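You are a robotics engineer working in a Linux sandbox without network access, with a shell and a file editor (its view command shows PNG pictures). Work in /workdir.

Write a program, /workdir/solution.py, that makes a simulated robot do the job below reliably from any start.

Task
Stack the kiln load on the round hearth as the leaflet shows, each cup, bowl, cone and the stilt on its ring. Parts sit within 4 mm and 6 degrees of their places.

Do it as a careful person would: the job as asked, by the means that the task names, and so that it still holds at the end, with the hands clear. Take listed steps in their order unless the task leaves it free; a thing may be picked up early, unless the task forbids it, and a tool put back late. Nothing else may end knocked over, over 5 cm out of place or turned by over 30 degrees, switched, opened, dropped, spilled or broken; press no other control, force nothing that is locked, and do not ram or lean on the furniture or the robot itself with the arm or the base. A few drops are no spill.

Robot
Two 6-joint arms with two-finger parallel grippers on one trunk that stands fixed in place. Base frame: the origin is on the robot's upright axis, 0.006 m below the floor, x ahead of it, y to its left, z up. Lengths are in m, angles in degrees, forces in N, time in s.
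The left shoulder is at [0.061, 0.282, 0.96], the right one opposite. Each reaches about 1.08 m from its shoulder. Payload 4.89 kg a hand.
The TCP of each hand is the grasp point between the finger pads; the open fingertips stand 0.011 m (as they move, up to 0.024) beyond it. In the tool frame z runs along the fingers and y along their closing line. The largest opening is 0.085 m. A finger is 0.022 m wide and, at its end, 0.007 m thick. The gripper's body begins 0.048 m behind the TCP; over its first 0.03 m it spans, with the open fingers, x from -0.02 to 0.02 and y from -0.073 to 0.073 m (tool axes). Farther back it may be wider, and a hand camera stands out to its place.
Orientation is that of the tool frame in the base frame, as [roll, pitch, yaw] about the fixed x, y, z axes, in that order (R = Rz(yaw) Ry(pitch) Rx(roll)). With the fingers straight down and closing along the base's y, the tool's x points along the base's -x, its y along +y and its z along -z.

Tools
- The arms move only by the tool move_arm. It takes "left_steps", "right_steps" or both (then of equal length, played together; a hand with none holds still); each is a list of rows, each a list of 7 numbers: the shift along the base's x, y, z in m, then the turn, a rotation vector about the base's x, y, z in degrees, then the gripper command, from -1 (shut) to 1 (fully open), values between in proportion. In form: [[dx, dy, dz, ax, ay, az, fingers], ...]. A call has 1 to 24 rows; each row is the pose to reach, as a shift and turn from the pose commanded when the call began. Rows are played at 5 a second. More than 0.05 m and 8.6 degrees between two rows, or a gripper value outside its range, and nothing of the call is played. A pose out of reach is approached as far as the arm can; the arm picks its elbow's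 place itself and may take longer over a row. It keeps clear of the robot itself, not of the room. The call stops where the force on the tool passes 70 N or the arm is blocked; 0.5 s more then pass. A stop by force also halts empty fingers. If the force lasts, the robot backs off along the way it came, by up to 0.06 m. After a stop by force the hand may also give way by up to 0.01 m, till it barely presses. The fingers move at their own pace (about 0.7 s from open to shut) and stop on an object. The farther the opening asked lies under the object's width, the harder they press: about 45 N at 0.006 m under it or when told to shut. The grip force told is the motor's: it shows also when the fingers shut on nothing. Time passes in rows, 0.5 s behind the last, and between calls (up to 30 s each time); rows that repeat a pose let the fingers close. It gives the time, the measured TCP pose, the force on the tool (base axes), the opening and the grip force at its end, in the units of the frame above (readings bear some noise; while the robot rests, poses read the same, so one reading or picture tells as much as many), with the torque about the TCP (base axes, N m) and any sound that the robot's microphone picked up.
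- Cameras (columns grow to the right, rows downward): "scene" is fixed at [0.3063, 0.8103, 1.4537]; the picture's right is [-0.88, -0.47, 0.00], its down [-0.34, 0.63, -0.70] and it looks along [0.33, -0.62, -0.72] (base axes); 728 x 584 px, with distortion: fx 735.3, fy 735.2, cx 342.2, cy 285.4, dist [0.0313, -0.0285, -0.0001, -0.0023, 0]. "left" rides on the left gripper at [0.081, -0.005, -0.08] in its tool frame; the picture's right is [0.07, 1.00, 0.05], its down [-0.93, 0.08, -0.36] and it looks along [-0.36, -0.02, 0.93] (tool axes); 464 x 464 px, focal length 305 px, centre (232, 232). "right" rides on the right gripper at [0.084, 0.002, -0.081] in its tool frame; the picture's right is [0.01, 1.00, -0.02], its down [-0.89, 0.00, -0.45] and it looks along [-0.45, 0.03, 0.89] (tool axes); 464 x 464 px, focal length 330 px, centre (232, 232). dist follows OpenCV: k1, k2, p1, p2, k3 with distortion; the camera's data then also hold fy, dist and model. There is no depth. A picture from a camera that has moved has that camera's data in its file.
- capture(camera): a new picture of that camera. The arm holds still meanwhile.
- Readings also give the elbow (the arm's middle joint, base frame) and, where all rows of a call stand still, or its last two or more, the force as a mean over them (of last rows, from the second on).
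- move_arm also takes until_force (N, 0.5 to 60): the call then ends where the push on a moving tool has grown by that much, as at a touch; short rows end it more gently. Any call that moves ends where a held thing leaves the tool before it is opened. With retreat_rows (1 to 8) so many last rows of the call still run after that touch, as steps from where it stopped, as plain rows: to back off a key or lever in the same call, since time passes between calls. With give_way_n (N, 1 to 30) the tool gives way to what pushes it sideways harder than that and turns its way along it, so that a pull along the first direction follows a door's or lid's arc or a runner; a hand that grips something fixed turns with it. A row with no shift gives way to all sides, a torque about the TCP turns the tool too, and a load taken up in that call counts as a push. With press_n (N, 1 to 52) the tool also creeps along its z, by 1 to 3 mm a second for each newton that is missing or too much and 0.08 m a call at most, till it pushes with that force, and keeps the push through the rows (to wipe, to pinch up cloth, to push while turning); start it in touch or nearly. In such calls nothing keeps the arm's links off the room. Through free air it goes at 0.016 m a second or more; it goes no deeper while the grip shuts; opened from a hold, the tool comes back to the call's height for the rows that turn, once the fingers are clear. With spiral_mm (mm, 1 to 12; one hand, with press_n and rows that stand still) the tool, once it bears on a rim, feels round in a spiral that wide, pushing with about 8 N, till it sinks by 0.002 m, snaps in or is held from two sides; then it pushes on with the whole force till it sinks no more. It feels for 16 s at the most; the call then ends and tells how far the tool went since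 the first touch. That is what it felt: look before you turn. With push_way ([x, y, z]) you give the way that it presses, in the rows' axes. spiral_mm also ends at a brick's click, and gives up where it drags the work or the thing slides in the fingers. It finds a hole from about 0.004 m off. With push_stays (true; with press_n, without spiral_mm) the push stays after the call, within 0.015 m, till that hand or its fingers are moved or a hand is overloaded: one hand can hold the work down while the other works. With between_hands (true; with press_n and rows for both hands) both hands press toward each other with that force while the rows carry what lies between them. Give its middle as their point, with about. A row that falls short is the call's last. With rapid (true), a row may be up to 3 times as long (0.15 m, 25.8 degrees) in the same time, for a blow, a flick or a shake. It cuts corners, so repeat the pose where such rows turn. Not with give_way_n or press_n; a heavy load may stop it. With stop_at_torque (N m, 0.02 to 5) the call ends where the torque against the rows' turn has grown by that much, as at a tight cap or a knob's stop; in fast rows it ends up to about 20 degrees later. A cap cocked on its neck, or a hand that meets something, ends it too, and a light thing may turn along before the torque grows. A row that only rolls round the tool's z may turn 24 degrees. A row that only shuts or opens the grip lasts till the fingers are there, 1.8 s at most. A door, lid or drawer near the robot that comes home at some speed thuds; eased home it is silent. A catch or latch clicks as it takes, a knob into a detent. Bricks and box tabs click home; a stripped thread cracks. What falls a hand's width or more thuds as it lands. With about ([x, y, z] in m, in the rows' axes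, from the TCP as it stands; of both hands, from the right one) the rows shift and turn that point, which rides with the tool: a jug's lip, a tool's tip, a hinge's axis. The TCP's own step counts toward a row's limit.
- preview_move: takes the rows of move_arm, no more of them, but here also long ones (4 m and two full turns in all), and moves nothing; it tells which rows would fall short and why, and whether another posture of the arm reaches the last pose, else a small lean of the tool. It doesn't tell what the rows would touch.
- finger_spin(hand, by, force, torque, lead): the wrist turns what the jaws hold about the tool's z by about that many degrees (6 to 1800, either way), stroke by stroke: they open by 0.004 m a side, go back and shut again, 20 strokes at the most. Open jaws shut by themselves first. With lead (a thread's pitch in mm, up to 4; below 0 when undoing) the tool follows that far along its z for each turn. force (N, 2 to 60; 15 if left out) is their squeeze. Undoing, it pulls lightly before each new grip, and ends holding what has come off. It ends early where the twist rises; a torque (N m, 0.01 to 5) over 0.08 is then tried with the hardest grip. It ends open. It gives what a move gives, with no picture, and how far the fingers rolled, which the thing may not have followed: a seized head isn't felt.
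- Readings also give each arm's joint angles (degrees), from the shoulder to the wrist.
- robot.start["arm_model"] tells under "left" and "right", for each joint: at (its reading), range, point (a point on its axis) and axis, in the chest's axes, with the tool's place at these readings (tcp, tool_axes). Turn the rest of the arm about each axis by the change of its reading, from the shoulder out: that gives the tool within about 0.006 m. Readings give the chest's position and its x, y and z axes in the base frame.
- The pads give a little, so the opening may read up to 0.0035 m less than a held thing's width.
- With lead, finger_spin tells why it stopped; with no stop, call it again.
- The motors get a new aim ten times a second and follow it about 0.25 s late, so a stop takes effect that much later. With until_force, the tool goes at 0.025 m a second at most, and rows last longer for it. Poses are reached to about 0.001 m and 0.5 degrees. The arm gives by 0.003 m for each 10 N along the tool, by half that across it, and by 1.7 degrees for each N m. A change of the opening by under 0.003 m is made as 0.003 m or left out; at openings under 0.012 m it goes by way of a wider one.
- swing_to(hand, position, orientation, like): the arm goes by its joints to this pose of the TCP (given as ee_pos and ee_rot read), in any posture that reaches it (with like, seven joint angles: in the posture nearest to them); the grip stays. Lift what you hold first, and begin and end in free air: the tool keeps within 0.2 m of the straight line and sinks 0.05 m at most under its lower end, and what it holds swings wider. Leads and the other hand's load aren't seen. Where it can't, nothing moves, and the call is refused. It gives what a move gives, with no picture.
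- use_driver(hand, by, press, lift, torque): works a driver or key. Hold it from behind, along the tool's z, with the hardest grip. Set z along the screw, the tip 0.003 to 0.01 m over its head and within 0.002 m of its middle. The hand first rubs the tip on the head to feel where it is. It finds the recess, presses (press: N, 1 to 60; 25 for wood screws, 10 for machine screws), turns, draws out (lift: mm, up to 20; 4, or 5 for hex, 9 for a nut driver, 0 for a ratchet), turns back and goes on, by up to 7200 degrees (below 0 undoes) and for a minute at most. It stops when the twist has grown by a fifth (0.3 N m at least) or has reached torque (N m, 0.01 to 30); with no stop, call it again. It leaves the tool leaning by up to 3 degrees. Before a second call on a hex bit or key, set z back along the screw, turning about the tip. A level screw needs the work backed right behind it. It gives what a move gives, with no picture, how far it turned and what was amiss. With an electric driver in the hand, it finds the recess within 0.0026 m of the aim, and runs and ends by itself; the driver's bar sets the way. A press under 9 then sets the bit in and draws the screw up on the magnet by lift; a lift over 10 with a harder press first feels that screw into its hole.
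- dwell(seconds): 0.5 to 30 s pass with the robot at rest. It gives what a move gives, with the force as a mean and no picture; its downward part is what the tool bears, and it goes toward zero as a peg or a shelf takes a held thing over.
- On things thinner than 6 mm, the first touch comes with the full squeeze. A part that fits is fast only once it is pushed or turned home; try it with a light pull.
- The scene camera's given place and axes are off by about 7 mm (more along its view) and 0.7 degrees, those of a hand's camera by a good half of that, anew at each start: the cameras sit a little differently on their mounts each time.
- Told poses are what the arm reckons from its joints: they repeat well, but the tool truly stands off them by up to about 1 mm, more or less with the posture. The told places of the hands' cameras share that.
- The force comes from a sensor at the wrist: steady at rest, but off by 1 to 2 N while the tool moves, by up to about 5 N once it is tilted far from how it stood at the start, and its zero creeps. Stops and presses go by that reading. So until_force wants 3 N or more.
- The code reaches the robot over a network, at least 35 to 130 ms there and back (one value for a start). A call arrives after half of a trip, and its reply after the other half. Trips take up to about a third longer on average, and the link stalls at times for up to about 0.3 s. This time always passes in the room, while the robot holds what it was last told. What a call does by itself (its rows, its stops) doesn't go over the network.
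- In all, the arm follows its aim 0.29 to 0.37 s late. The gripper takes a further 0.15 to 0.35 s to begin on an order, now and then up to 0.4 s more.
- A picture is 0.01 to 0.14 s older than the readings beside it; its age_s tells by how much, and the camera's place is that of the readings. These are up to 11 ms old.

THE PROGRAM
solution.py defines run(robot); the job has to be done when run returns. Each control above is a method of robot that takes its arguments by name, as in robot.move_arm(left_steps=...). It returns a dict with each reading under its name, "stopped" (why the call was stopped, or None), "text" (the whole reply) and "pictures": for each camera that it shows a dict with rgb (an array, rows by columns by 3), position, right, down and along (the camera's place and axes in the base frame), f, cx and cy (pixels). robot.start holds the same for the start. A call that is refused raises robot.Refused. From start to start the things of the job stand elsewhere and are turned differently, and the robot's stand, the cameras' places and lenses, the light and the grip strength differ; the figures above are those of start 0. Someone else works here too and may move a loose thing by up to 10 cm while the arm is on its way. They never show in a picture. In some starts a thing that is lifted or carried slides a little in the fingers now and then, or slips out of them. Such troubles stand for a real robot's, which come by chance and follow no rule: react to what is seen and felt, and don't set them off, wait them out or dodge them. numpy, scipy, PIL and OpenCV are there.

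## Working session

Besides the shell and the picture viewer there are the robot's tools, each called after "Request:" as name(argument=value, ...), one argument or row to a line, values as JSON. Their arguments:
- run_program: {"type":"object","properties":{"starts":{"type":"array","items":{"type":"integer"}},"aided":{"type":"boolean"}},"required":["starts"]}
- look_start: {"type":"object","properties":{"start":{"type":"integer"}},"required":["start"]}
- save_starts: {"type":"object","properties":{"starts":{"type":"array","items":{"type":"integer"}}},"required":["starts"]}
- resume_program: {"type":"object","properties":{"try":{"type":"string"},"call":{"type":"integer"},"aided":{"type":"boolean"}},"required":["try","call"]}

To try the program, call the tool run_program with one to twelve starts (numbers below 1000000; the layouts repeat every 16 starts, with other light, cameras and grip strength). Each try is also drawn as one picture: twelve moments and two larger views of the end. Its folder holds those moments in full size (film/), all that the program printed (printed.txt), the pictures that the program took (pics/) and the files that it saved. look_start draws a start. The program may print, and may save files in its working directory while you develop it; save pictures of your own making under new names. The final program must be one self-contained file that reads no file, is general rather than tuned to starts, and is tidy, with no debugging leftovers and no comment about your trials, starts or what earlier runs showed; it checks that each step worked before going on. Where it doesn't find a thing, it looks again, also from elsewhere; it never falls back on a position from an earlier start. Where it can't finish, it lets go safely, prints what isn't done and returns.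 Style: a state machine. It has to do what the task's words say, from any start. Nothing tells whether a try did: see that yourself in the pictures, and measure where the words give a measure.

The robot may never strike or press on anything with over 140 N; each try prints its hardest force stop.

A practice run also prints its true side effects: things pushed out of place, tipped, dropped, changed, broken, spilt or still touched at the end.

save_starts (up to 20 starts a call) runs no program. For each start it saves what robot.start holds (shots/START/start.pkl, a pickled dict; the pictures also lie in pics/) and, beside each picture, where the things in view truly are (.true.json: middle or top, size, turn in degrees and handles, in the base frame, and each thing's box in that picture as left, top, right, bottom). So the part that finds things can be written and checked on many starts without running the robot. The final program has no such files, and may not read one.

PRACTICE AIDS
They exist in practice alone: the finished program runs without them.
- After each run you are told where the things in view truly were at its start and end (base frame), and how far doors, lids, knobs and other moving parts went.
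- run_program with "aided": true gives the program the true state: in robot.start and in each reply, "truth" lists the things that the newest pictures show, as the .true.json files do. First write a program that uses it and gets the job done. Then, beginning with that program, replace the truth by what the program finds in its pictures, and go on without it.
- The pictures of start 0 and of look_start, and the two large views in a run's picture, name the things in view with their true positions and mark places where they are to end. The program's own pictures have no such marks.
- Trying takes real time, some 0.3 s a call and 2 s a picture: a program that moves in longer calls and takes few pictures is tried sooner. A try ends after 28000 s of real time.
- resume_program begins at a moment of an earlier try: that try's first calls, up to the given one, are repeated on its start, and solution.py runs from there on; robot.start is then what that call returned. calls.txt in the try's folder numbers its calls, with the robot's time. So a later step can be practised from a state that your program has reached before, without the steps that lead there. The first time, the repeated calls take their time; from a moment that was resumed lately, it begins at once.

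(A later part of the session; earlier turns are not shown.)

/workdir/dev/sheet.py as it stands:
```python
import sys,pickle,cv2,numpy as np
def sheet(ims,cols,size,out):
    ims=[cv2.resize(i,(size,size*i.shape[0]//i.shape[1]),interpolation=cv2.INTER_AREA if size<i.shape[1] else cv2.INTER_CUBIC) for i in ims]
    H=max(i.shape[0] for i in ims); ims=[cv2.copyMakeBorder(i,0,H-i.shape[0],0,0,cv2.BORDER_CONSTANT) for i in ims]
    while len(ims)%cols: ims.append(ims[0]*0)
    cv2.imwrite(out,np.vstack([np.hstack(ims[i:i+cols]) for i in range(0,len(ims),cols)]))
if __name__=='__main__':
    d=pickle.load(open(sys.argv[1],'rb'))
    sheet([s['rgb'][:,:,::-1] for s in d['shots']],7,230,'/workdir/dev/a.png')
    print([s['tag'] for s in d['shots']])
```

```bash
cd /workdir && ls && ls dev runs && wc -l dev/*.py
```

```text
dev
pics
runs
shots
solution.py
start0
dev:
a.png
b.png
built.py
cal0.pkl
cal1.pkl
cal10.pkl
cal12.pkl
cal14.pkl
cal2.pkl
cal3.pkl
cal4.pkl
cal8.pkl
collect.py
collect2.py
common.py
lib0.py
m0.png
m1.png
m2.png
m3.png
mont.py
p1_arm.py
p2_view.py
p3_shape.py
sheet.py
t_col.py
t_det.py
t_disc.py
t_prof.py
t_rect.py
x1.py

runs:
002_start0
004_start0
005_start1
005_start10
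005_start12
005_start14
005_start2
005_start3
005_start4
005_start8
006_start0
006_start14
007_start0
  792 dev/built.py
   52 dev/collect.py
   45 dev/collect2.py
   23 dev/common.py
   35 dev/lib0.py
    6 dev/mont.py
  248 dev/p1_arm.py
  150 dev/p2_view.py
  394 dev/p3_shape.py
   10 dev/sheet.py
   35 dev/t_col.py
   18 dev/t_det.py
   48 dev/t_disc.py
   57 dev/t_prof.py
   22 dev/t_rect.py
   40 dev/x1.py
 1975 total
```

```bash
cd /workdir && cat dev/p1_arm.py dev/p2_view.py
```

```text
import math
from collections import Counter, namedtuple
from functools import cached_property
from itertools import combinations, product

import cv2
import numpy as np
from scipy.optimize import least_squares
from scipy.spatial.transform import Rotation

# --------------------------------------------------------------------------
# Geometry
# --------------------------------------------------------------------------

HANDS = ("left", "right")
SIDE = {"left": 1.0, "right": -1.0}
OTHER = {"left": "right", "right": "left"}
UP = np.array([0.0, 0.0, 1.0])

Pose = namedtuple("Pose", "p R")


def norm(v):
    return float(np.linalg.norm(v))


def unit(v):
    return v / np.maximum(np.linalg.norm(v, axis=-1, keepdims=True), 1e-12)


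def wrap(angle, period=360.0):
    return (angle + period / 2) % period - period / 2


def heading(angle):
    return np.array([math.cos(math.radians(angle)), math.sin(math.radians(angle)), 0.0])


def azimuth(v):
    return math.degrees(math.atan2(v[1], v[0]))


def turn(rotvec):
    """Rotation matrix of a rotation vector in degrees."""
    return cv2.Rodrigues(np.radians(np.asarray(rotvec, float)))[0]


def turn_between(R0, R1):
    return Rotation.from_matrix(R1 @ R0.T).as_rotvec(degrees=True)


def turn_onto(a, b):
    """Shortest rotation that takes the unit vector a to b."""
    axis = np.cross(a, b)
    return turn(unit(axis) * math.degrees(math.atan2(norm(axis), a @ b)))


def angle_between(a, b):
    return math.degrees(math.atan2(norm(np.cross(a, b)), a @ b))


def tool_axes(yaw, lean, roll=0.0):
    """Fingers down, leaning towards the heading yaw; unrolled, the camera is on that side."""
    return (turn(UP * yaw) @ turn([0, -lean, 0]) @ np.diag([1.0, -1.0, -1.0])
            @ turn(UP * roll))


def upright(p, yaw=0.0):
    return Pose(np.asarray(p, float), turn(UP * yaw))


def yaw_of(pose):
    return azimuth(pose.R[:, 0])


def tilt_of(pose):
    return angle_between(pose.R[:, 2], UP)


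def apart(p, q):
    """Distance seen from above."""
    return np.linalg.norm((p - q)[..., :2], axis=-1)


def compose(a, b):
    return Pose(a.p + a.R @ b.p, a.R @ b.R)


def inverse(pose):
    return Pose(-pose.R.T @ pose.p, pose.R.T)


def placed(points, pose):
    return pose.p + points @ pose.R.T


def shifted(pose, by):
    return Pose(pose.p + by, pose.R)


def at_height(pose, z):
    return Pose(np.array([pose.p[0], pose.p[1], z]), pose.R)


def blend(a, b, s):
    return Pose(a.p + s * (b.p - a.p), turn(s * turn_between(a.R, b.R)) @ a.R)


# --------------------------------------------------------------------------
# Arm kinematics and motion
# --------------------------------------------------------------------------

UPPER_ARM, FOREARM, WRIST_OFFSET, WRIST_LINK, TOOL_LENGTH = 0.425, 0.392, 0.134, 0.1, 0.242
JOINT_LOW = np.array([-120.0, -40.0, 14.0, -60.0, 25.0, -171.0])
JOINT_HIGH = np.array([120.0, 106.0, 155.0, 267.0, 155.0, 171.0])
FULL_OPENING = 0.085


def shoulder(hand):
    return np.array([0.06, 0.42 * SIDE[hand], 0.96])


def joints_for(hand, pose, flipped=False):
    """The six joint angles for a pose, or None if it is not comfortably within reach.

    In the flipped posture the wrist stands above a level tool instead of below it.
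    """
    side, z = SIDE[hand], pose.R[:, 2]
    wrist = pose.p - TOOL_LENGTH * z - shoulder(hand)
    if norm(wrist[:2]) < 0.22:
        return None
    plane = azimuth(wrist) + side * math.degrees(math.asin(WRIST_OFFSET / norm(wrist[:2])))
    out, across = heading(plane), heading(plane + 90)
    j5 = math.acos(np.clip(-side * z @ across, -1, 1)) * (-1 if flipped else 1)
    link = unit(np.cross(z, across)) * (-1 if flipped else 1)
    r, h = (wrist - WRIST_LINK * link) @ out, (wrist - WRIST_LINK * link)[2]
    bend = (r * r + h * h - UPPER_ARM ** 2 - FOREARM ** 2) / (2 * UPPER_ARM * FOREARM)
    if abs(bend) > 1:
        return None
    j3 = math.acos(bend)
    j2 = math.atan2(r, h) - math.atan2(FOREARM * math.sin(j3), UPPER_ARM + FOREARM * bend)
    j4 = math.degrees(j2 + j3 - math.atan2(link @ out, link[2])) + 90
    j6 = -side * math.atan2(np.cross(-link, pose.R[:, 0]) @ z, -link @ pose.R[:, 0])
    q = np.array([-side * plane, math.degrees(j2), math.degrees(j3), wrap(j4 - 105) + 105,
                  math.degrees(j5), math.degrees(j6)])
    folded = np.array([*q[:4], abs(q[4]), q[5]])
    return q if np.all((folded >= JOINT_LOW) & (folded <= JOINT_HIGH)) else None


def arm_chain(hand, q):
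    """Elbow, end of the forearm, the two wrist centres, and the tool's pose."""
    side = SIDE[hand]
    out, across = heading(-side * q[0]), heading(90 - side * q[0])

    def slanted(angle):
        return out * math.sin(math.radians(angle)) + UP * math.cos(math.radians(angle))

    elbow = shoulder(hand) + UPPER_ARM * slanted(q[1])
    forearm_end = elbow + FOREARM * slanted(q[1] + q[2])
    first_wrist = forearm_end - side * WRIST_OFFSET * across
    link = slanted(q[1] + q[2] - q[3] + 90)
    wrist = first_wrist + WRIST_LINK * link
    j5 = math.radians(q[4])
    z = np.cross(across, link) * math.sin(j5) - side * across * math.cos(j5)
    x = turn(-side * q[5] * z) @ -link
    tool = Pose(wrist + TOOL_LENGTH * z, np.column_stack([x, np.cross(z, x), z]))
    return elbow, forearm_end, first_wrist, wrist, tool


class Arm:
    """One arm: its latest readings, the pose it was last told, and its basic moves."""

    ROW_SHIFT, ROW_TURN = 0.045, 8.0

    def __init__(self, robot, hand):
        self.robot, self.hand = robot, hand
        self.read(robot.start)
        self.aim = self.pose
        self.opening = FULL_OPENING
        picture = robot.start["pictures"][hand]
        axes = np.column_stack([picture["right"], picture["down"], picture["along"]])
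        self.mount = Pose(self.pose.R.T @ (np.array(picture["position"]) - self.pose.p),
                          self.pose.R.T @ axes)

    def read(self, reply):
        def value(name):
            return np.array(reply[self.hand + "_" + name], float)

        self.pose = Pose(value("ee_pos"),
                         Rotation.from_euler("xyz", value("ee_rot"), degrees=True).as_matrix())
        self.force = value("force")
        self.width = float(value("width"))
        self.joints = np.delete(value("joint angles"), 2)
        self.stopped = reply["stopped"]

    @property
    def flipped(self):
        return self.joints[4] < 0

    def play(self, poses, **options):
        """Send poses as rows. Returns False if the arm was stopped or fell short."""
        grip = float(np.clip(2 * self.opening / FULL_OPENING - 1, -1, 1))
        for first in range(0, len(poses), 22):
            batch = poses[first:first + 22]
            rows = [[*map(float, pose.p - self.aim.p),
                     *map(float, turn_between(self.aim.R, pose.R)), grip] for pose in batch]
            self.read(self.robot.move_arm(**{self.hand + "_steps": rows}, **options))
            self.aim = batch[-1]
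            if (self.stopped or norm(self.aim.p - self.pose.p) > 0.007
                    or norm(turn_between(self.aim.R, self.pose.R)) > 3):
                self.aim = self.pose
                return False
        return True

    def rows_along(self, path, pace=1.0):
        """Rows that follow a chain of poses from the present aim, easing in and out."""
        chain = [self.aim, *path]
        lengths = [max(norm(b.p - a.p) / self.ROW_SHIFT,
                       norm(turn_between(a.R, b.R)) / self.ROW_TURN, 1e-6) / pace
                   for a, b in zip(chain, chain[1:])]
        marks = np.concatenate([[0], np.cumsum(lengths)])
        steps = np.array([0.5, *[1.0] * max(0, math.ceil(marks[-1] - 1.2)), 0.55, 0.15])
        rows = []
        for done in np.cumsum(steps) / steps.sum() * marks[-1]:
            i = min(np.searchsorted(marks, done), len(lengths)) - 1
            rows.append(blend(chain[i], chain[i + 1], (done - marks[i]) / lengths[i]))
        return rows + [chain[-1]]

    def move(self, *path, pace=1.0, **options):
        return self.play(self.rows_along(path, pace), **options)

    def joint_path(self, start, goal):
        """Poses between two poses along which no joint passes its end."""
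        q0 = joints_for(self.hand, start, self.flipped)
        q0 = self.joints if q0 is None else q0
        q1 = joints_for(self.hand, goal, self.flipped)
        count = 2 + int(np.abs(q1 - q0).max() / 10)
        return [at_height(arm_chain(self.hand, q0 + s * (q1 - q0))[-1],
                          start.p[2] + s * (goal.p[2] - start.p[2]))
                for s in np.arange(1, count) / count] + [goal]

    def set_opening(self, opening):
        self.opening = float(np.clip(opening, 0, FULL_OPENING))
        self.play([self.aim] * 2)

    def camera_over(self, point, R, distance):
        """The tool pose with axes R whose camera looks at a point from a distance."""
        return Pose(point - R @ (self.mount.p + distance * self.mount.R[:, 2]), R)


# --------------------------------------------------------------------------
# Pictures
# --------------------------------------------------------------------------

def fingertip_reach(opening):
    """How far the fingertips stand beyond the TCP at an opening."""
    return math.sqrt(0.0575 ** 2 - (opening / 2 - 0.0057) ** 2) - 0.033


def finger_blocks(opening):
    """Each finger as convex blocks, each given by eight corners in the tool frame."""
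    half, tip = opening / 2, fingertip_reach(opening)
    knuckle = 0.055 + 0.018 * math.sin(opening / FULL_OPENING * math.pi / 2)
    sections = [(tip, 0.011, half, half + 0.0075),
                (tip - 0.019, 0.011, half, half + 0.009),
                (tip - 0.036, 0.012, half, half + 0.018),
                (tip - 0.050, 0.019, half, half + 0.031),
                (-0.060, 0.020, 0.012, knuckle),
                (-0.085, 0.020, 0.0, knuckle - 0.005)]
    return [np.array([[sign * x, side * y, z] for z, x, inner, outer in pair
                      for y in (inner, outer) for sign in (-1, 1)])
            for side in (-1, 1) for pair in zip(sections, sections[1:])]


def ramp(x, low, high):
    return np.clip((x - low) / (high - low), 0, 1)


def sample(image, pixels):
    """Interpolated values of an image at an array of (column, row) places."""
    flat = np.zeros((-(-pixels[..., 0].size // 256) * 256 + 256, 2), np.float32)
    flat[:pixels[..., 0].size] = pixels.reshape(-1, 2)
    values = cv2.remap(image, flat.reshape(-1, 256, 2), None, cv2.INTER_LINEAR,
                       borderMode=cv2.BORDER_REPLICATE)
    values = values.reshape(len(flat), -1)[:pixels[..., 0].size]
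    return values.reshape(pixels.shape[:-1] + image.shape[2:])


def stamp(mask, pixels, value):
    cv2.fillConvexPoly(mask, cv2.convexHull(pixels.clip(-3000, 3000).astype(np.int32)), value)


def square(size):
    return np.ones((size, size), np.uint8)


class Camera:
    """What is learnt about a hand's camera: its seat on the bracket and its colour cast."""

    def __init__(self):
        self.trim = np.zeros(6)
        self.felt = np.array([-0.2, -0.14])

    def learn_felt(self, views):
        tints = np.vstack([view.tint[::4, ::4].reshape(-1, 2) for view in views])
        green = tints[(tints[:, 0] < -0.05) & (tints[:, 1] < 0.08)]
        if len(green) > 500:
            self.felt = np.median(green, axis=0)


class View:
    """A picture from a hand's camera, with its geometry and maps of what it shows."""

    def __init__(self, picture, camera, tool, opening):
        self.camera, self.tool = camera, tool
        self.told = Pose(np.array(picture["position"], float),
                         np.column_stack([picture["right"], picture["down"], picture["along"]]))
        self.focal = picture["f"]
        self.centre = np.array([picture["cx"], picture["cy"]]) - 0.5
        self.rgb = cv2.GaussianBlur(np.asarray(picture["rgb"], np.float32), (0, 0), 0.6)
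        self.tint = np.log((self.rgb[..., ::2] + 8) / (self.rgb[..., 1:2] + 8))
        self.seat()
        sight = np.ones(self.rgb.shape[:2], np.uint8)
        for block in finger_blocks(opening):
            if block[:, 2].min() > -0.07:
                stamp(sight, self.project(tool.p + block @ tool.R.T), 0)
        self.sight = cv2.erode(sight, square(7), borderType=cv2.BORDER_CONSTANT, borderValue=0)

    @cached_property
    def colours(self):
        """For each colour of the kit, how well each pixel fits it (0 to 1)."""
        warm, cool = np.moveaxis(self.tint - self.camera.felt, 2, 0)
        green = self.rgb[..., 1]
        ridge = cv2.morphologyEx(np.log(green + 8), cv2.MORPH_TOPHAT, square(15))
        groove = cv2.morphologyEx(green, cv2.MORPH_BLACKHAT, square(5))
        maps = {
            "blue": ramp(cool - 0.5 * warm.clip(0), 0.08, 0.2) * ramp(warm, 0.25, 0.15),
            "tan": ramp(warm, 0.12, 0.24) * ramp(warm - cool, 0.18, 0.32) * ramp(warm, 0.9, 0.7),
            "red": ramp(warm, 0.5, 0.7) * ramp(warm - cool, 0.45, 0.7),
            "pink": ramp(warm, 0.3, 0.5) * ramp(warm + cool, 0.42, 0.65),
            "white": (ramp(warm, 0.03, 0.09) * ramp(cool, -0.08, -0.02)
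                      * ramp(warm - cool, 0.45, 0.33) * ramp(green, 110, 150)),
            "rim": ramp(ridge, 0.1, 0.25) * ramp(warm, 0.33, 0.22) * ramp(cool, 0.2, 0.1),
            "felt": ramp(np.hypot(warm, cool), 0.22, 0.12) * ramp(green, 25, 40),
            "line": cv2.GaussianBlur(ramp(groove, 6, 25), (0, 0), 1.2) * 1.5,
        }
        return {name: values.astype(np.float32) for name, values in maps.items()}

    @cached_property
    def edge_field(self):
        """Edge strength and direction, as a vector at twice the gradient's angle."""
        level = 22 * np.sqrt(self.rgb + 8)
        dx, dy = (cv2.Sobel(level, cv2.CV_32F, *order) / 4 for order in ((1, 0), (0, 1)))
        field = np.dstack([(dx * dx - dy * dy).sum(axis=2), 2 * (dx * dy).sum(axis=2)])
        power = (dx * dx + dy * dy).sum(axis=2)
        field /= (0.5 * (power + cv2.dilate(power, square(3))) + 200)[..., None]
        return cv2.GaussianBlur(field, (0, 0), 0.8)

    def seat(self):
        self.eye = self.told.p + self.told.R @ self.camera.trim[:3]
        self.axes = self.told.R @ turn(self.camera.trim[3:])

    def project(self, points):
        local = (points - self.eye) @ self.axes
        return self.centre + self.focal * local[..., :2] / np.maximum(local[..., 2:], 0.01)

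    def on_level(self, pixels, z):
        """The points at height z that are seen at these pixels."""
        rays = (np.asarray(pixels) - self.centre) / self.focal @ self.axes[:, :2].T + self.axes[:, 2]
        return self.eye + rays * (z - self.eye[2]) / np.minimum(rays[..., 2:], -1e-3)

    def shows(self, pixels):
        return sample(self.sight, pixels) > 0

    def normals(self, points, tangents):
        """Pixels of contour points, and the directions across the contour there."""
        pixels = self.project(points)
        along = unit(self.project(points + 1e-4 * tangents) - pixels)
        return pixels, np.stack([along[..., 1], -along[..., 0]], axis=-1)

    def edges_near(self, pixels, normals, reach, lines=False):
        """Offset and strength of the likeliest edge, or thin dark line, along each normal."""
        steps = np.arange(-reach - 2, reach + 2.01, 0.5)
        strip = sample(self.rgb, pixels[:, None] + steps[:, None] * normals[:, None])
        if lines:
            grey = strip[..., :2].mean(axis=2)
            response = (grey[:, :-6] + grey[:, 6:]) / 2 - grey[:, 3:-3]
            response -= 0.25 * np.abs(grey[:, :-6] - grey[:, 6:]).clip(20) - 5
        else:
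            strip = 22 * np.sqrt(strip + 8)
            response = np.linalg.norm(strip[:, 5:-1] - strip[:, 1:-5], axis=2)
        before, here, after = response[:, :-2], response[:, 1:-1], response[:, 2:]
        steps = steps[4:-4]
        worth = np.where((here >= before) & (here > after), np.sqrt(here.clip(0, 60)), 0)
        pick = np.arange(len(pixels)), (worth / (1 + (steps / reach) ** 2)).argmax(axis=1)
        bend = np.minimum(before[pick] + after[pick] - 2 * here[pick], -1e-6)
        fine = np.clip(0.25 * (before[pick] - after[pick]) / bend, -0.25, 0.25)
        return steps[pick[1]] + fine, worth[pick] ** 2
```

```bash
cd /workdir && cat dev/p3_shape.py dev/common.py dev/t_det.py
```

```text
# --------------------------------------------------------------------------
# The kit. Proportions are in kit units of about a millimetre; how long a unit
# is across and upwards is measured at run time.
# --------------------------------------------------------------------------

RING_CIRCLE, RING_RADIUS, MIDDLE_RING_RADIUS = 52.0, 25.9, 14.55
PIN_CIRCLE, HOLE_RADIUS, PIN_RADIUS, PIN_LENGTH, PEG_LENGTH = 66.0, 6.7, 5.6, 19.8, 10.0
DISC_RADIUS = {"hearth": 94.4, "shelf": 85.0}
HEARTH_HEIGHT, SHELF_THICKNESS = 30.0, 9.8


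def polygon(radius, z, sides=32, x=0.0, y=0.0, first=0.0):
    angles = np.radians(first) + np.arange(sides) * 2 * np.pi / sides
    return np.column_stack([x + radius * np.cos(angles), y + radius * np.sin(angles),
                            np.full(sides, float(z))])


def revolved(profile, **options):
    return np.array([polygon(max(radius, 0.01), z, **options) for radius, z in profile])


class Shape:
    """A mesh of stacked polygons, which tells the edges that show from a viewpoint."""

    def __init__(self, lofts):
        starts, ends, normals, triangles = [], [], [], []
        for rings in lofts:
            ahead = np.roll(rings, -1, axis=1)
            faces = unit(np.cross(ahead[:-1] - rings[1:], ahead[1:] - rings[:-1]))
            starts += [rings[1:-1], rings[:-1]]
            ends += [ahead[1:-1], rings[1:]]
            normals += [np.stack([faces[:-1], faces[1:]], axis=2),
                        np.stack([np.roll(faces, 1, axis=1), faces], axis=2)]
            triangles += [np.stack([rings[:-1], ahead[:-1], ahead[1:]], axis=2),
                          np.stack([rings[:-1], ahead[1:], rings[1:]], axis=2)]
        self.starts = np.vstack([a.reshape(-1, 3) for a in starts])
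        self.spans = np.vstack([a.reshape(-1, 3) for a in ends]) - self.starts
        self.sides = np.vstack([a.reshape(-1, 2, 3) for a in normals])
        self.sharp = (self.sides[:, 0] * self.sides[:, 1]).sum(axis=1) < 0.5
        self.triangles = np.vstack([a.reshape(-1, 3, 3) for a in triangles])

    def hidden(self, eye, points):
        corners = self.triangles - eye
        corners = corners[np.linalg.det(corners) < -1e-10]
        shares = np.einsum("pk,tkc->ptc", points - eye, np.linalg.inv(corners), optimize=True)
        return ((shares.min(axis=2) > 0) & (shares.sum(axis=2) > 1 + 0.004 / norm(eye))).any(axis=1)

    def contour(self, eye, count=120):
        """Evenly spread points on the visible outlines and creases, with their tangents."""
        facing = np.einsum("esk,ek->es", self.sides, eye - self.starts) > 0
        shown = (facing[:, 0] != facing[:, 1]) | (self.sharp & facing.all(axis=1))
        starts, spans = self.starts[shown], self.spans[shown]
        lengths = np.linalg.norm(np.cross(spans, unit(eye - starts)), axis=1)
        marks = np.cumsum(lengths)
        wanted = (np.arange(count) + 0.5) / count * marks[-1]
        edge = np.searchsorted(marks, wanted)
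        points = starts[edge] + spans[edge] * ((marks[edge] - wanted) / lengths[edge])[:, None]
        visible = ~self.hidden(eye, points)
        return points[visible], unit(spans[edge])[visible]


class Kind:
    """A sort of small part. Its frame lies in the middle of its foot, z along its axis.

    period: degrees after which it looks the same, 0 if it is round.
    probes: points that show its colour from any side.
    bulk:   (radius, top) of cylinders that enclose it.
    grip:   (width, height, distance from the axis) of where the pads take it.
    """

    def __init__(self, name, scale, lofts, colour, probes, bulk, grip, period=0):
        self.name, self.colour, self.period = name, colour, period
        self.shape = Shape([rings * scale for rings in lofts])
        self.corners = np.vstack([rings.reshape(-1, 3) for rings in lofts]) * scale
        self.probes = np.vstack(probes) * scale
        self.bulk = np.array(bulk) * scale[1:]
        self.radius, self.height = self.bulk.max(axis=0)
        self.width, self.grip_height, self.grip_offset = np.array(grip) * scale[[0, 2, 0]]
        self.middle = UP * self.height / 2

    def contour(self, eye):
        points, tangents = self.shape.contour(eye)
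        return points, tangents, np.zeros(len(points), bool)


class Disc:
    """The hearth or a shelf. Its frame lies in the middle of its top, x towards a peg or hole."""

    period = 120
    middle = np.zeros(3)

    def __init__(self, name, scale):
        self.name = name
        self.radius = DISC_RADIUS[name] * scale[0]
        self.height = (SHELF_THICKNESS if name == "shelf" else HEARTH_HEIGHT) * scale[2]
        self.corners = np.vstack([polygon(self.radius, 0), polygon(self.radius, -self.height)])
        circles = [(0, 0, DISC_RADIUS[name], 48, False), (0, 0, MIDDLE_RING_RADIUS, 20, True)]
        circles += [(RING_CIRCLE, angle, RING_RADIUS, 36, True) for angle in (60, 180, 300)]
        if name == "shelf":
            circles += [(PIN_CIRCLE, angle, HOLE_RADIUS, 8, False) for angle in (0, 120, 240)]
        self.points = scale * np.vstack([distance * heading(angle) + polygon(radius, 0, count)
                                         for distance, angle, radius, count, _ in circles])
        self.outward = np.vstack([polygon(1, 0, circle[3]) for circle in circles])
        self.lines = np.concatenate([np.full(*circle[3:]) for circle in circles])

    def contour(self, eye):
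        shown = np.ones(len(self.points), bool)
        shown[:48] = ((eye - self.points) * self.outward).sum(axis=1)[:48] < 0
        return self.points[shown], np.cross(UP, self.outward[shown]), self.lines[shown]


def build_kit(across, upwards):
    """Models of all parts, for the given lengths of a kit unit."""
    scale = np.array([across, across, upwards])

    def prop(name, top):
        body = top - PIN_LENGTH
        profile = [(0, 0), (12.4, 0), (12.4, body), (PIN_RADIUS, body), (PIN_RADIUS, top - 3.7),
                   (3.9, top), (0, top)]
        return Kind(name, scale, [revolved(profile)], "tan",
                    [polygon(7, body - 3, 5), polygon(3, 20, 3)],
                    [(12.2, body), (PIN_RADIUS, top)], (24.0, body - 16, 0))

    cup = [(0, 0), (15.4, 0), (18.7, 8), (20.4, 22), (20.7, 40), (20.4, 54.4), (19.4, 55.4),
           (16.9, 54.6), (16.9, 22), (15.4, 8), (12, 4.5), (0, 4)]
    bowl = [(0, 0), (15.7, 0), (21.1, 8), (23.8, 17), (24.5, 25), (24.8, 32.8), (23.8, 33.8),
            (21.3, 32.7), (21, 17), (15.7, 6), (11, 4), (0, 4)]
    pot = [(0, 0), (24.5, 0), (27.1, 6), (27.4, 16), (25.6, 25), (20.2, 33), (18, 39), (18.5, 42.2),
           (17.5, 43.5), (14.9, 42.4), (15.5, 38), (23, 25), (23, 8), (19, 4.5), (0, 4)]
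    cone = [revolved([(0, 0), (11.1, 0), (11.1, 11.8), (9.6, 13.3), (0, 13.3)]),
            np.array([polygon(radius, z, 3, x, first=60)
                      for radius, z, x in ((8.3, 13.3, 0), (2.7, 43.3, 3.7), (0.01, 43.3, 3.7))])]
    leg = np.array([[7.3, -4.8, 0], [25.2, -4.8, 0], [25.2, 4.8, 0], [7.3, 4.8, 0], [4.4, 7.6, 0]])
    star = np.vstack([leg @ turn(UP * angle).T for angle in (0, 120, 240)])
    stilt = [np.array([star / 1000, star, star + 10 * UP, star / 1000 + 10 * UP])]

    kinds = [
        Disc("hearth", scale), Disc("shelf", scale), prop("tall prop", 87.8), prop("short prop", 74.1),
        Kind("cup", scale, [revolved(cup)], "blue", [polygon(16, 50, 8)], [(20.6, 55.5)], (40.5, 41, 0)),
        Kind("bowl", scale, [revolved(bowl)], "rim", [polygon(23, 33.5, 12)], [(24.7, 33.7)], (48.6, 26, 0)),
        Kind("pot", scale, [revolved(pot)], "red", [polygon(22, 20, 8)], [(27.3, 28), (21, 43.6)], (54, 19, 0)),
        Kind("cone", scale, cone, "pink", [polygon(1.5, 20, 3), polygon(1, 27, 2)],
             [(11.1, 13.3), (7.5, 43.4)], (22, 8, 0), period=360),
        Kind("stilt", scale, stilt, "white", [polygon(5, 10, 6)], [(25.4, 15.6)], (9, 5, 19), period=120),
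    ]
    return {kind.name: kind for kind in kinds}


# --------------------------------------------------------------------------
# Fitting models to pictures
# --------------------------------------------------------------------------

Sighting = namedtuple("Sighting", "kind pose quality")
Match = namedtuple("Match", "points pixels normals offsets weights")
GOOD_FIT = 0.55


def freedoms(shifts=(), turns=()):
    """Ways in which a fit may move a model: about 3 mm along, or 6 degrees about, each axis."""
    return np.array([[*(0.003 * axis), 0, 0, 0] for axis in shifts]
                    + [[0, 0, 0, *(6.0 * axis)] for axis in turns])


def standing(kind, height_free=False):
    return freedoms(np.eye(3)[:2 + height_free], [UP] if kind.period else [])


def outline(kind, pose, view):
    points, tangents, lines = kind.contour((view.eye - pose.p) @ pose.R)
    return placed(points, pose), tangents @ pose.R.T, lines


def in_sight(kind, pose, view):
    return view.shows(view.project(placed(kind.corners[::3], pose))).mean() > 0.8


def match(kind, pose, view, reach):
    """Pair the model's contour with the edges within `reach` pixels of it."""
    points, tangents, lines = outline(kind, pose, view)
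    pixels, normals = view.normals(points, tangents)
    offsets, strengths = view.edges_near(pixels, normals, reach)
    weights = ramp(strengths, 5, 16)
    if lines.any():
        offsets[lines], strengths = view.edges_near(pixels[lines], normals[lines], reach, lines=True)
        weights[lines] = ramp(strengths, 1, 6)
    shown = view.shows(pixels)
    return Match(*(values[shown] for values in (points, pixels, normals, offsets, weights)))


def fit(kind, pose, views, moves, reaches=(3.5, 2.5, 2)):
    """Refine a pose on the edges. The quality is the share of the contour that is borne out."""
    quality = 0.0
    for reach in reaches:
        pivot = placed(kind.middle, pose)
        matches = [match(kind, pose, view, reach) for view in views]
        if sum(len(m.points) for m in matches) < 20:
            return Sighting(kind, pose, 0.0)
        slopes = []
        for view, m in zip(views, matches):
            motion = moves[:, None, :3] + np.cross(np.radians(moves[:, None, 3:]), m.points - pivot)
            change = (view.project(m.points + 0.01 * motion) - m.pixels) / 0.01
            slopes.append((change * m.normals).sum(axis=2).T)
        slopes = np.vstack(slopes)
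        offsets = np.concatenate([m.offsets for m in matches])
        weights = np.concatenate([m.weights for m in matches])
        step = np.zeros(len(moves))
        for spread in (reach / 2, reach / 3, 0.6, 0.5):
            weighted = slopes.T * weights / (1 + ((offsets - slopes @ step) / spread) ** 2)
            step = np.linalg.solve(weighted @ slopes + np.eye(len(moves)), weighted @ offsets)
        shift, spin = (step @ moves)[:3], turn((step @ moves)[3:])
        pose = Pose(pivot + shift + spin @ (pose.p - pivot), spin @ pose.R)
        quality = float(np.mean(weights * ramp(np.abs(offsets - slopes @ step), 1.4, 0.7)))
    return Sighting(kind, pose, quality)


def lattice(radius, step, axes=np.eye(3)[:2]):
    """Shifts on a square grid within a circle."""
    ticks = np.arange(-int(radius / step), int(radius / step) + 1) * step
    grid = np.stack(np.meshgrid(ticks, ticks), axis=-1).reshape(-1, 2)
    return grid[np.linalg.norm(grid, axis=1) <= radius + 1e-9] @ axes


def best_poses(kind, poses, shifts, views, count=1):
    """The poses, each with its best shift, whose contours lie best on the pictures' edges."""
    ranked = []
    for pose in poses:
        score = np.zeros(len(shifts))
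        for view in views:
            points, tangents, lines = outline(kind, pose, view)
            nx, ny = view.normals(points, tangents)[1].T
            pixels = view.project(points + shifts[:, None])
            field = sample(view.edge_field, pixels)
            support = field[..., 0] * (nx * nx - ny * ny) + field[..., 1] * 2 * nx * ny
            if lines.any():
                support[:, lines] = sample(view.colours["line"], pixels[:, lines])
            score += support.mean(axis=1)
        ranked.append((score.max(), shifted(pose, shifts[score.argmax()])))
    return [pose for _, pose in sorted(ranked, key=lambda entry: -entry[0])[:count]]


def best_fit(kind, poses, views, moves):
    return max((fit(kind, pose, views, moves) for pose in poses), key=lambda seen: seen.quality)


def locate(kind, pose, views, radius, any_yaw=False, height_free=False):
    """Find a thing that stands within a radius of a pose."""
    step = 5 if isinstance(kind, Disc) else 15
    yaws = range(0, kind.period, step) if any_yaw and kind.period else [0]
    poses = [Pose(pose.p, turn(UP * yaw) @ pose.R) for yaw in yaws]
    pixel = min(norm(view.eye - pose.p) / view.focal for view in views)
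    poses = best_poses(kind, poses, lattice(radius, 2 * pixel), views, count=3)
    return best_fit(kind, poses, views, standing(kind, height_free))


def colour_scores(kind, axes, feet, views):
    """How well a part at each of these places would account for the colours seen there."""
    probes = kind.probes @ axes.T
    halo = probes.mean(axis=0) + polygon(apart(kind.corners @ axes.T, probes.mean(axis=0)).max() + 0.009, 0, 6)
    total, seen = np.zeros(len(feet)), np.zeros(len(feet))
    for view in views:
        near = view.shows(view.project(feet + probes.mean(axis=0)))
        pixels = view.project(feet[near, None] + np.vstack([probes, halo]))
        values = sample(cv2.dilate(view.colours[kind.colour], square(3)), pixels)
        shown = view.shows(pixels[:, :len(probes)]).all(axis=1)
        total[near] += shown * (values[:, :len(probes)].mean(axis=1) - 0.6 * values[:, len(probes):].mean(axis=1))
        seen[near] += shown
    return total / np.maximum(seen, 1)


def peaks(places, scores, least, spacing, most):
    found = []
    scores = scores.copy()
    while len(scores) and len(found) < most and scores.max() > least:
        crest = (apart(places, places[scores.argmax()]) < spacing / 2) & (scores > scores.max() - 0.1)
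        found.append(np.array([*places[crest, :2].mean(axis=0), places[scores.argmax(), 2]]))
        scores[apart(places, found[-1]) < spacing] = 0
    return found


def nearest_views(kind, pose, views, count=3):
    showing = [view for view in views if in_sight(kind, pose, view)]
    return sorted(showing, key=lambda view: norm(view.eye - pose.p))[:count]


def detect_standing(kind, feet, views, height_free=False):
    """Sightings of a kind standing at any of these places."""
    found = []
    for foot in peaks(feet, colour_scores(kind, np.eye(3), feet, views), 0.5, 0.02, 12):
        chosen = nearest_views(kind, upright(foot), views)
        if chosen:
            found.append(locate(kind, upright(foot), chosen, 0.008, True, height_free))
    return [seen for seen in found if seen.quality > GOOD_FIT]


def round_patches(view):
    """Middles of the large, bright, round patches in a picture taken from above, as rays."""
    level, cell, half = view.eye[2] - 0.5, 0.003, 130
    middle = view.on_level(view.centre, level)
    ticks = np.arange(-half, half + 1) * cell
    ground = middle + np.stack([*np.meshgrid(ticks, ticks), np.zeros((len(ticks),) * 2)], axis=-1)
    red = cv2.GaussianBlur(np.log(sample(view.rgb[..., 0], view.project(ground)) + 20), (0, 0), 1)
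    dx, dy = (cv2.Sobel(red, cv2.CV_32F, *order) for order in ((1, 0), (0, 1)))
    size = np.sqrt(dx * dx + dy * dy + 0.25)
    best = np.zeros_like(red)
    for radius in range(19, 52):
        x, y = np.meshgrid(*[np.arange(-radius - 1, radius + 2.0)] * 2)
        ring = ramp(np.abs(np.hypot(x, y) - radius), 1, 0)
        ring /= -ring.sum() * radius
        best = np.maximum(best, cv2.filter2D(dx / size, -1, x * ring, borderType=cv2.BORDER_CONSTANT)
                          + cv2.filter2D(dy / size, -1, y * ring, borderType=cv2.BORDER_CONSTANT))
    return [view.project(p) for p in peaks(ground.reshape(-1, 3), best.ravel(), 0.55, 0.08, 5)]


def find_disc_row(views):
    """Rough middles of the right shelf, the hearth and the left shelf, or None."""
    patches = [(view, pixel) for view in views for pixel in round_patches(view)]
    if len(patches) < 4:
        return None

    def spots(z):
        return np.array([view.on_level(pixel, z) for view, pixel in patches])

    def agreement(z):
        return ramp(apart(spots(z)[:, None], spots(z)), 0.04, 0).sum() - len(patches)

    level = max(np.arange(0.55, 1.0, 0.004), key=agreement)
    if agreement(level) < 1:
        return None
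    discs = sorted(peaks(spots(level), np.ones(len(patches)), 0, 0.1, 8), key=lambda p: p[1])
    rows = [row for row in combinations(discs, 3)
            if all(0.16 < apart(row[1], end) < 0.42 for end in row[::2])
            and angle_between(row[1] - row[0], row[2] - row[1]) < 50]
    return rows[0] if len(rows) == 1 else None


def adjust(discs, across, sightings):
    """Fit the discs' poses, the kit's size and the cameras' seats to all pictures at once.

    sightings: (view, index of the disc, its model points in kit units, Match).
    """
    views = {view for view, *_ in sightings}
    cameras = list(dict.fromkeys(view.camera for view, *_ in sightings))
    seat_spread = np.tile([0.005] * 3 + [0.4] * 3, len(cameras))

    def unpack(x):
        for camera, trim in zip(cameras, x[13:].reshape(-1, 6)):
            camera.trim = trim.copy()
        for view in views:
            view.seat()
        return [upright(row[:3], row[3]) for row in x[:12].reshape(3, 4)], x[12]

    def misfit(x):
        poses, size = unpack(x)
        errors = [m.weights * (((view.project(placed(points * size, poses[i])) - m.pixels)
                                * m.normals).sum(axis=1) - m.offsets)
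                  for view, i, points, m in sightings]
        return np.concatenate([*errors, x[13:] / seat_spread])

    first = np.concatenate([*([*disc.p, yaw_of(disc)] for disc in discs), [across],
                            *(camera.trim for camera in cameras)])
    sizes = np.concatenate([np.tile([0.001] * 3 + [1], 3), [1e-5], seat_spread / 4])
    return unpack(least_squares(misfit, first, x_scale=sizes, loss="soft_l1", f_scale=0.4, max_nfev=25).x)


def calibrate(row, views):
    """From rough middles: the three discs' poses and the length of a kit unit across."""
    names = ("shelf", "hearth", "shelf")

    def sight(across, i, view, radius):
        disc = Disc(names[i], np.full(3, across))
        return locate(disc, upright(row[i]), [view], radius, any_yaw=True, height_free=True)

    pairs = [(i, view) for i, view in product(range(3), views)
             if view.shows(view.project(row[i] + polygon(0.07, 0, 8))).mean() > 0.8]
    if {i for i, _ in pairs} != {0, 1, 2}:
        return None
    closest = min(pairs, key=lambda pair: apart(pair[1].eye, row[pair[0]]) + (pair[0] == 1))
    trials = [(sight(across, *closest, 0.016), across) for across in np.arange(0.82e-3, 1.32e-3, 0.05e-3)]
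    seen, across = max(trials, key=lambda trial: trial[0].quality)
    across *= (closest[1].eye - row[closest[0]])[2] / (closest[1].eye - seen.pose.p)[2]
    discs, sightings = [None] * 3, []
    for i, view in pairs:
        seen = sight(across, i, view, 0.02)
        seen = fit(seen.kind, seen.pose, [view], standing(seen.kind, True))
        if seen.quality > GOOD_FIT:
            m = match(seen.kind, seen.pose, view, 2)
            sightings.append((view, i, placed(m.points, inverse(seen.pose)) / across, m))
            discs[i] = seen.pose
    counts = Counter(view.camera for view in {view for view, *_ in sightings})
    if any(disc is None for disc in discs) or len(counts) < 2 or min(counts.values()) < 3:
        return None
    return adjust(discs, across, sightings)
import sys,pickle,glob,json,time
sys.path.insert(0,'/workdir/dev')
src=''.join(open(f).read() for f in sorted(glob.glob('/workdir/dev/p[0-9]_*.py')))
open('/workdir/dev/built.py','w').write(src)
from built import *
from sheet import sheet
np.set_printoptions(precision=4,suppress=True,linewidth=200)
RUNS={0:'004',**{s:'005' for s in (1,2,3,4,8,10,12,14)}}
def load(s,run=None):
    d=pickle.load(open(f'/workdir/runs/{run or RUNS[s]}_start{s}/data.pkl','rb'))
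    cams={h:Camera() for h in HANDS}
    V=[]
    for p in d['shots']:
        v=View(p,cams[p['hand']],Pose(*p['tool']),p['width']);v.tag=p['tag'];v.raw=p['rgb'];V.append(v)
    for c in cams.values(): c.learn_felt([v for v in V if v.camera is c])
    return V,d['truth'],cams
def overlay(v,items,zoom=None,size=464):
    px=[v.project(outline(k,p,v)[0]) for k,p in items]
    if zoom: c=(px[0].max(0)+px[0].min(0))/2;z=size/np.ptp(px[0],axis=0).max()/zoom
    else: c=np.array([232,232]);z=size/464
    im=cv2.warpAffine(v.raw[:,:,::-1].copy(),np.array([[z,0,size/2-z*c[0]],[0,z,size/2-z*c[1]]]),(size,size),flags=cv2.INTER_CUBIC)
    for q in (np.vstack(px) if px else []): cv2.circle(im,tuple(np.round((q-c)*z+size/2).astype(int).tolist()),1 if zoom else 0,(255,0,255),-1)
    return im
from common import *
for s in RUNS:
    V,T,cams=load(s);t0=time.time()
    row=find_disc_row([v for v in V if v.tag=='high']);t1=time.time()
    if row is None: print(s,'no row',[len(round_patches(v)) for v in V if v.tag=='high']);continue
    U=[v for v in V if v.tag in('mid','cal','hearth')]
    discs,ac=calibrate(row,U);t2=time.time()
    sz=[t['size'][2] for t in T if 'tall' in t['name']][0]/88
    kit=build_kit(ac,sz);tz=discs[1].p[2]-30*sz
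    feet=discs[1].p*[1,1,0]+UP*tz+lattice(0.62,0.004);back=np.cross(unit(discs[2].p-discs[0].p),UP)
    feet=feet[np.abs((feet-discs[1].p)@back+.07)<.3]
    for d in discs: feet=feet[apart(feet,d.p)>.08]
    out=[]
    for k in kit.values():
        if isinstance(k,Kind):
            F=detect_standing(k,feet,U);tt=[np.array(t['centre']) for t in T if k.name.split()[0] in t['name']]
            out.append(k.name[:5]+' '+' '.join('%.2f(%.1f)'%(f.quality,min([apart(f.pose.p,c) for c in tt]+[.999])*1e3) for f in sorted(F,key=lambda f:-f.quality)))
    print(s,'rough err',np.round([(r-d.p)*1e3 for r,d in zip(row,discs)]).tolist(),'%.4f'%(ac*1e3),'t',np.round([t1-t0,t2-t1,time.time()-t2],1));print('   ',' | '.join(out))
```

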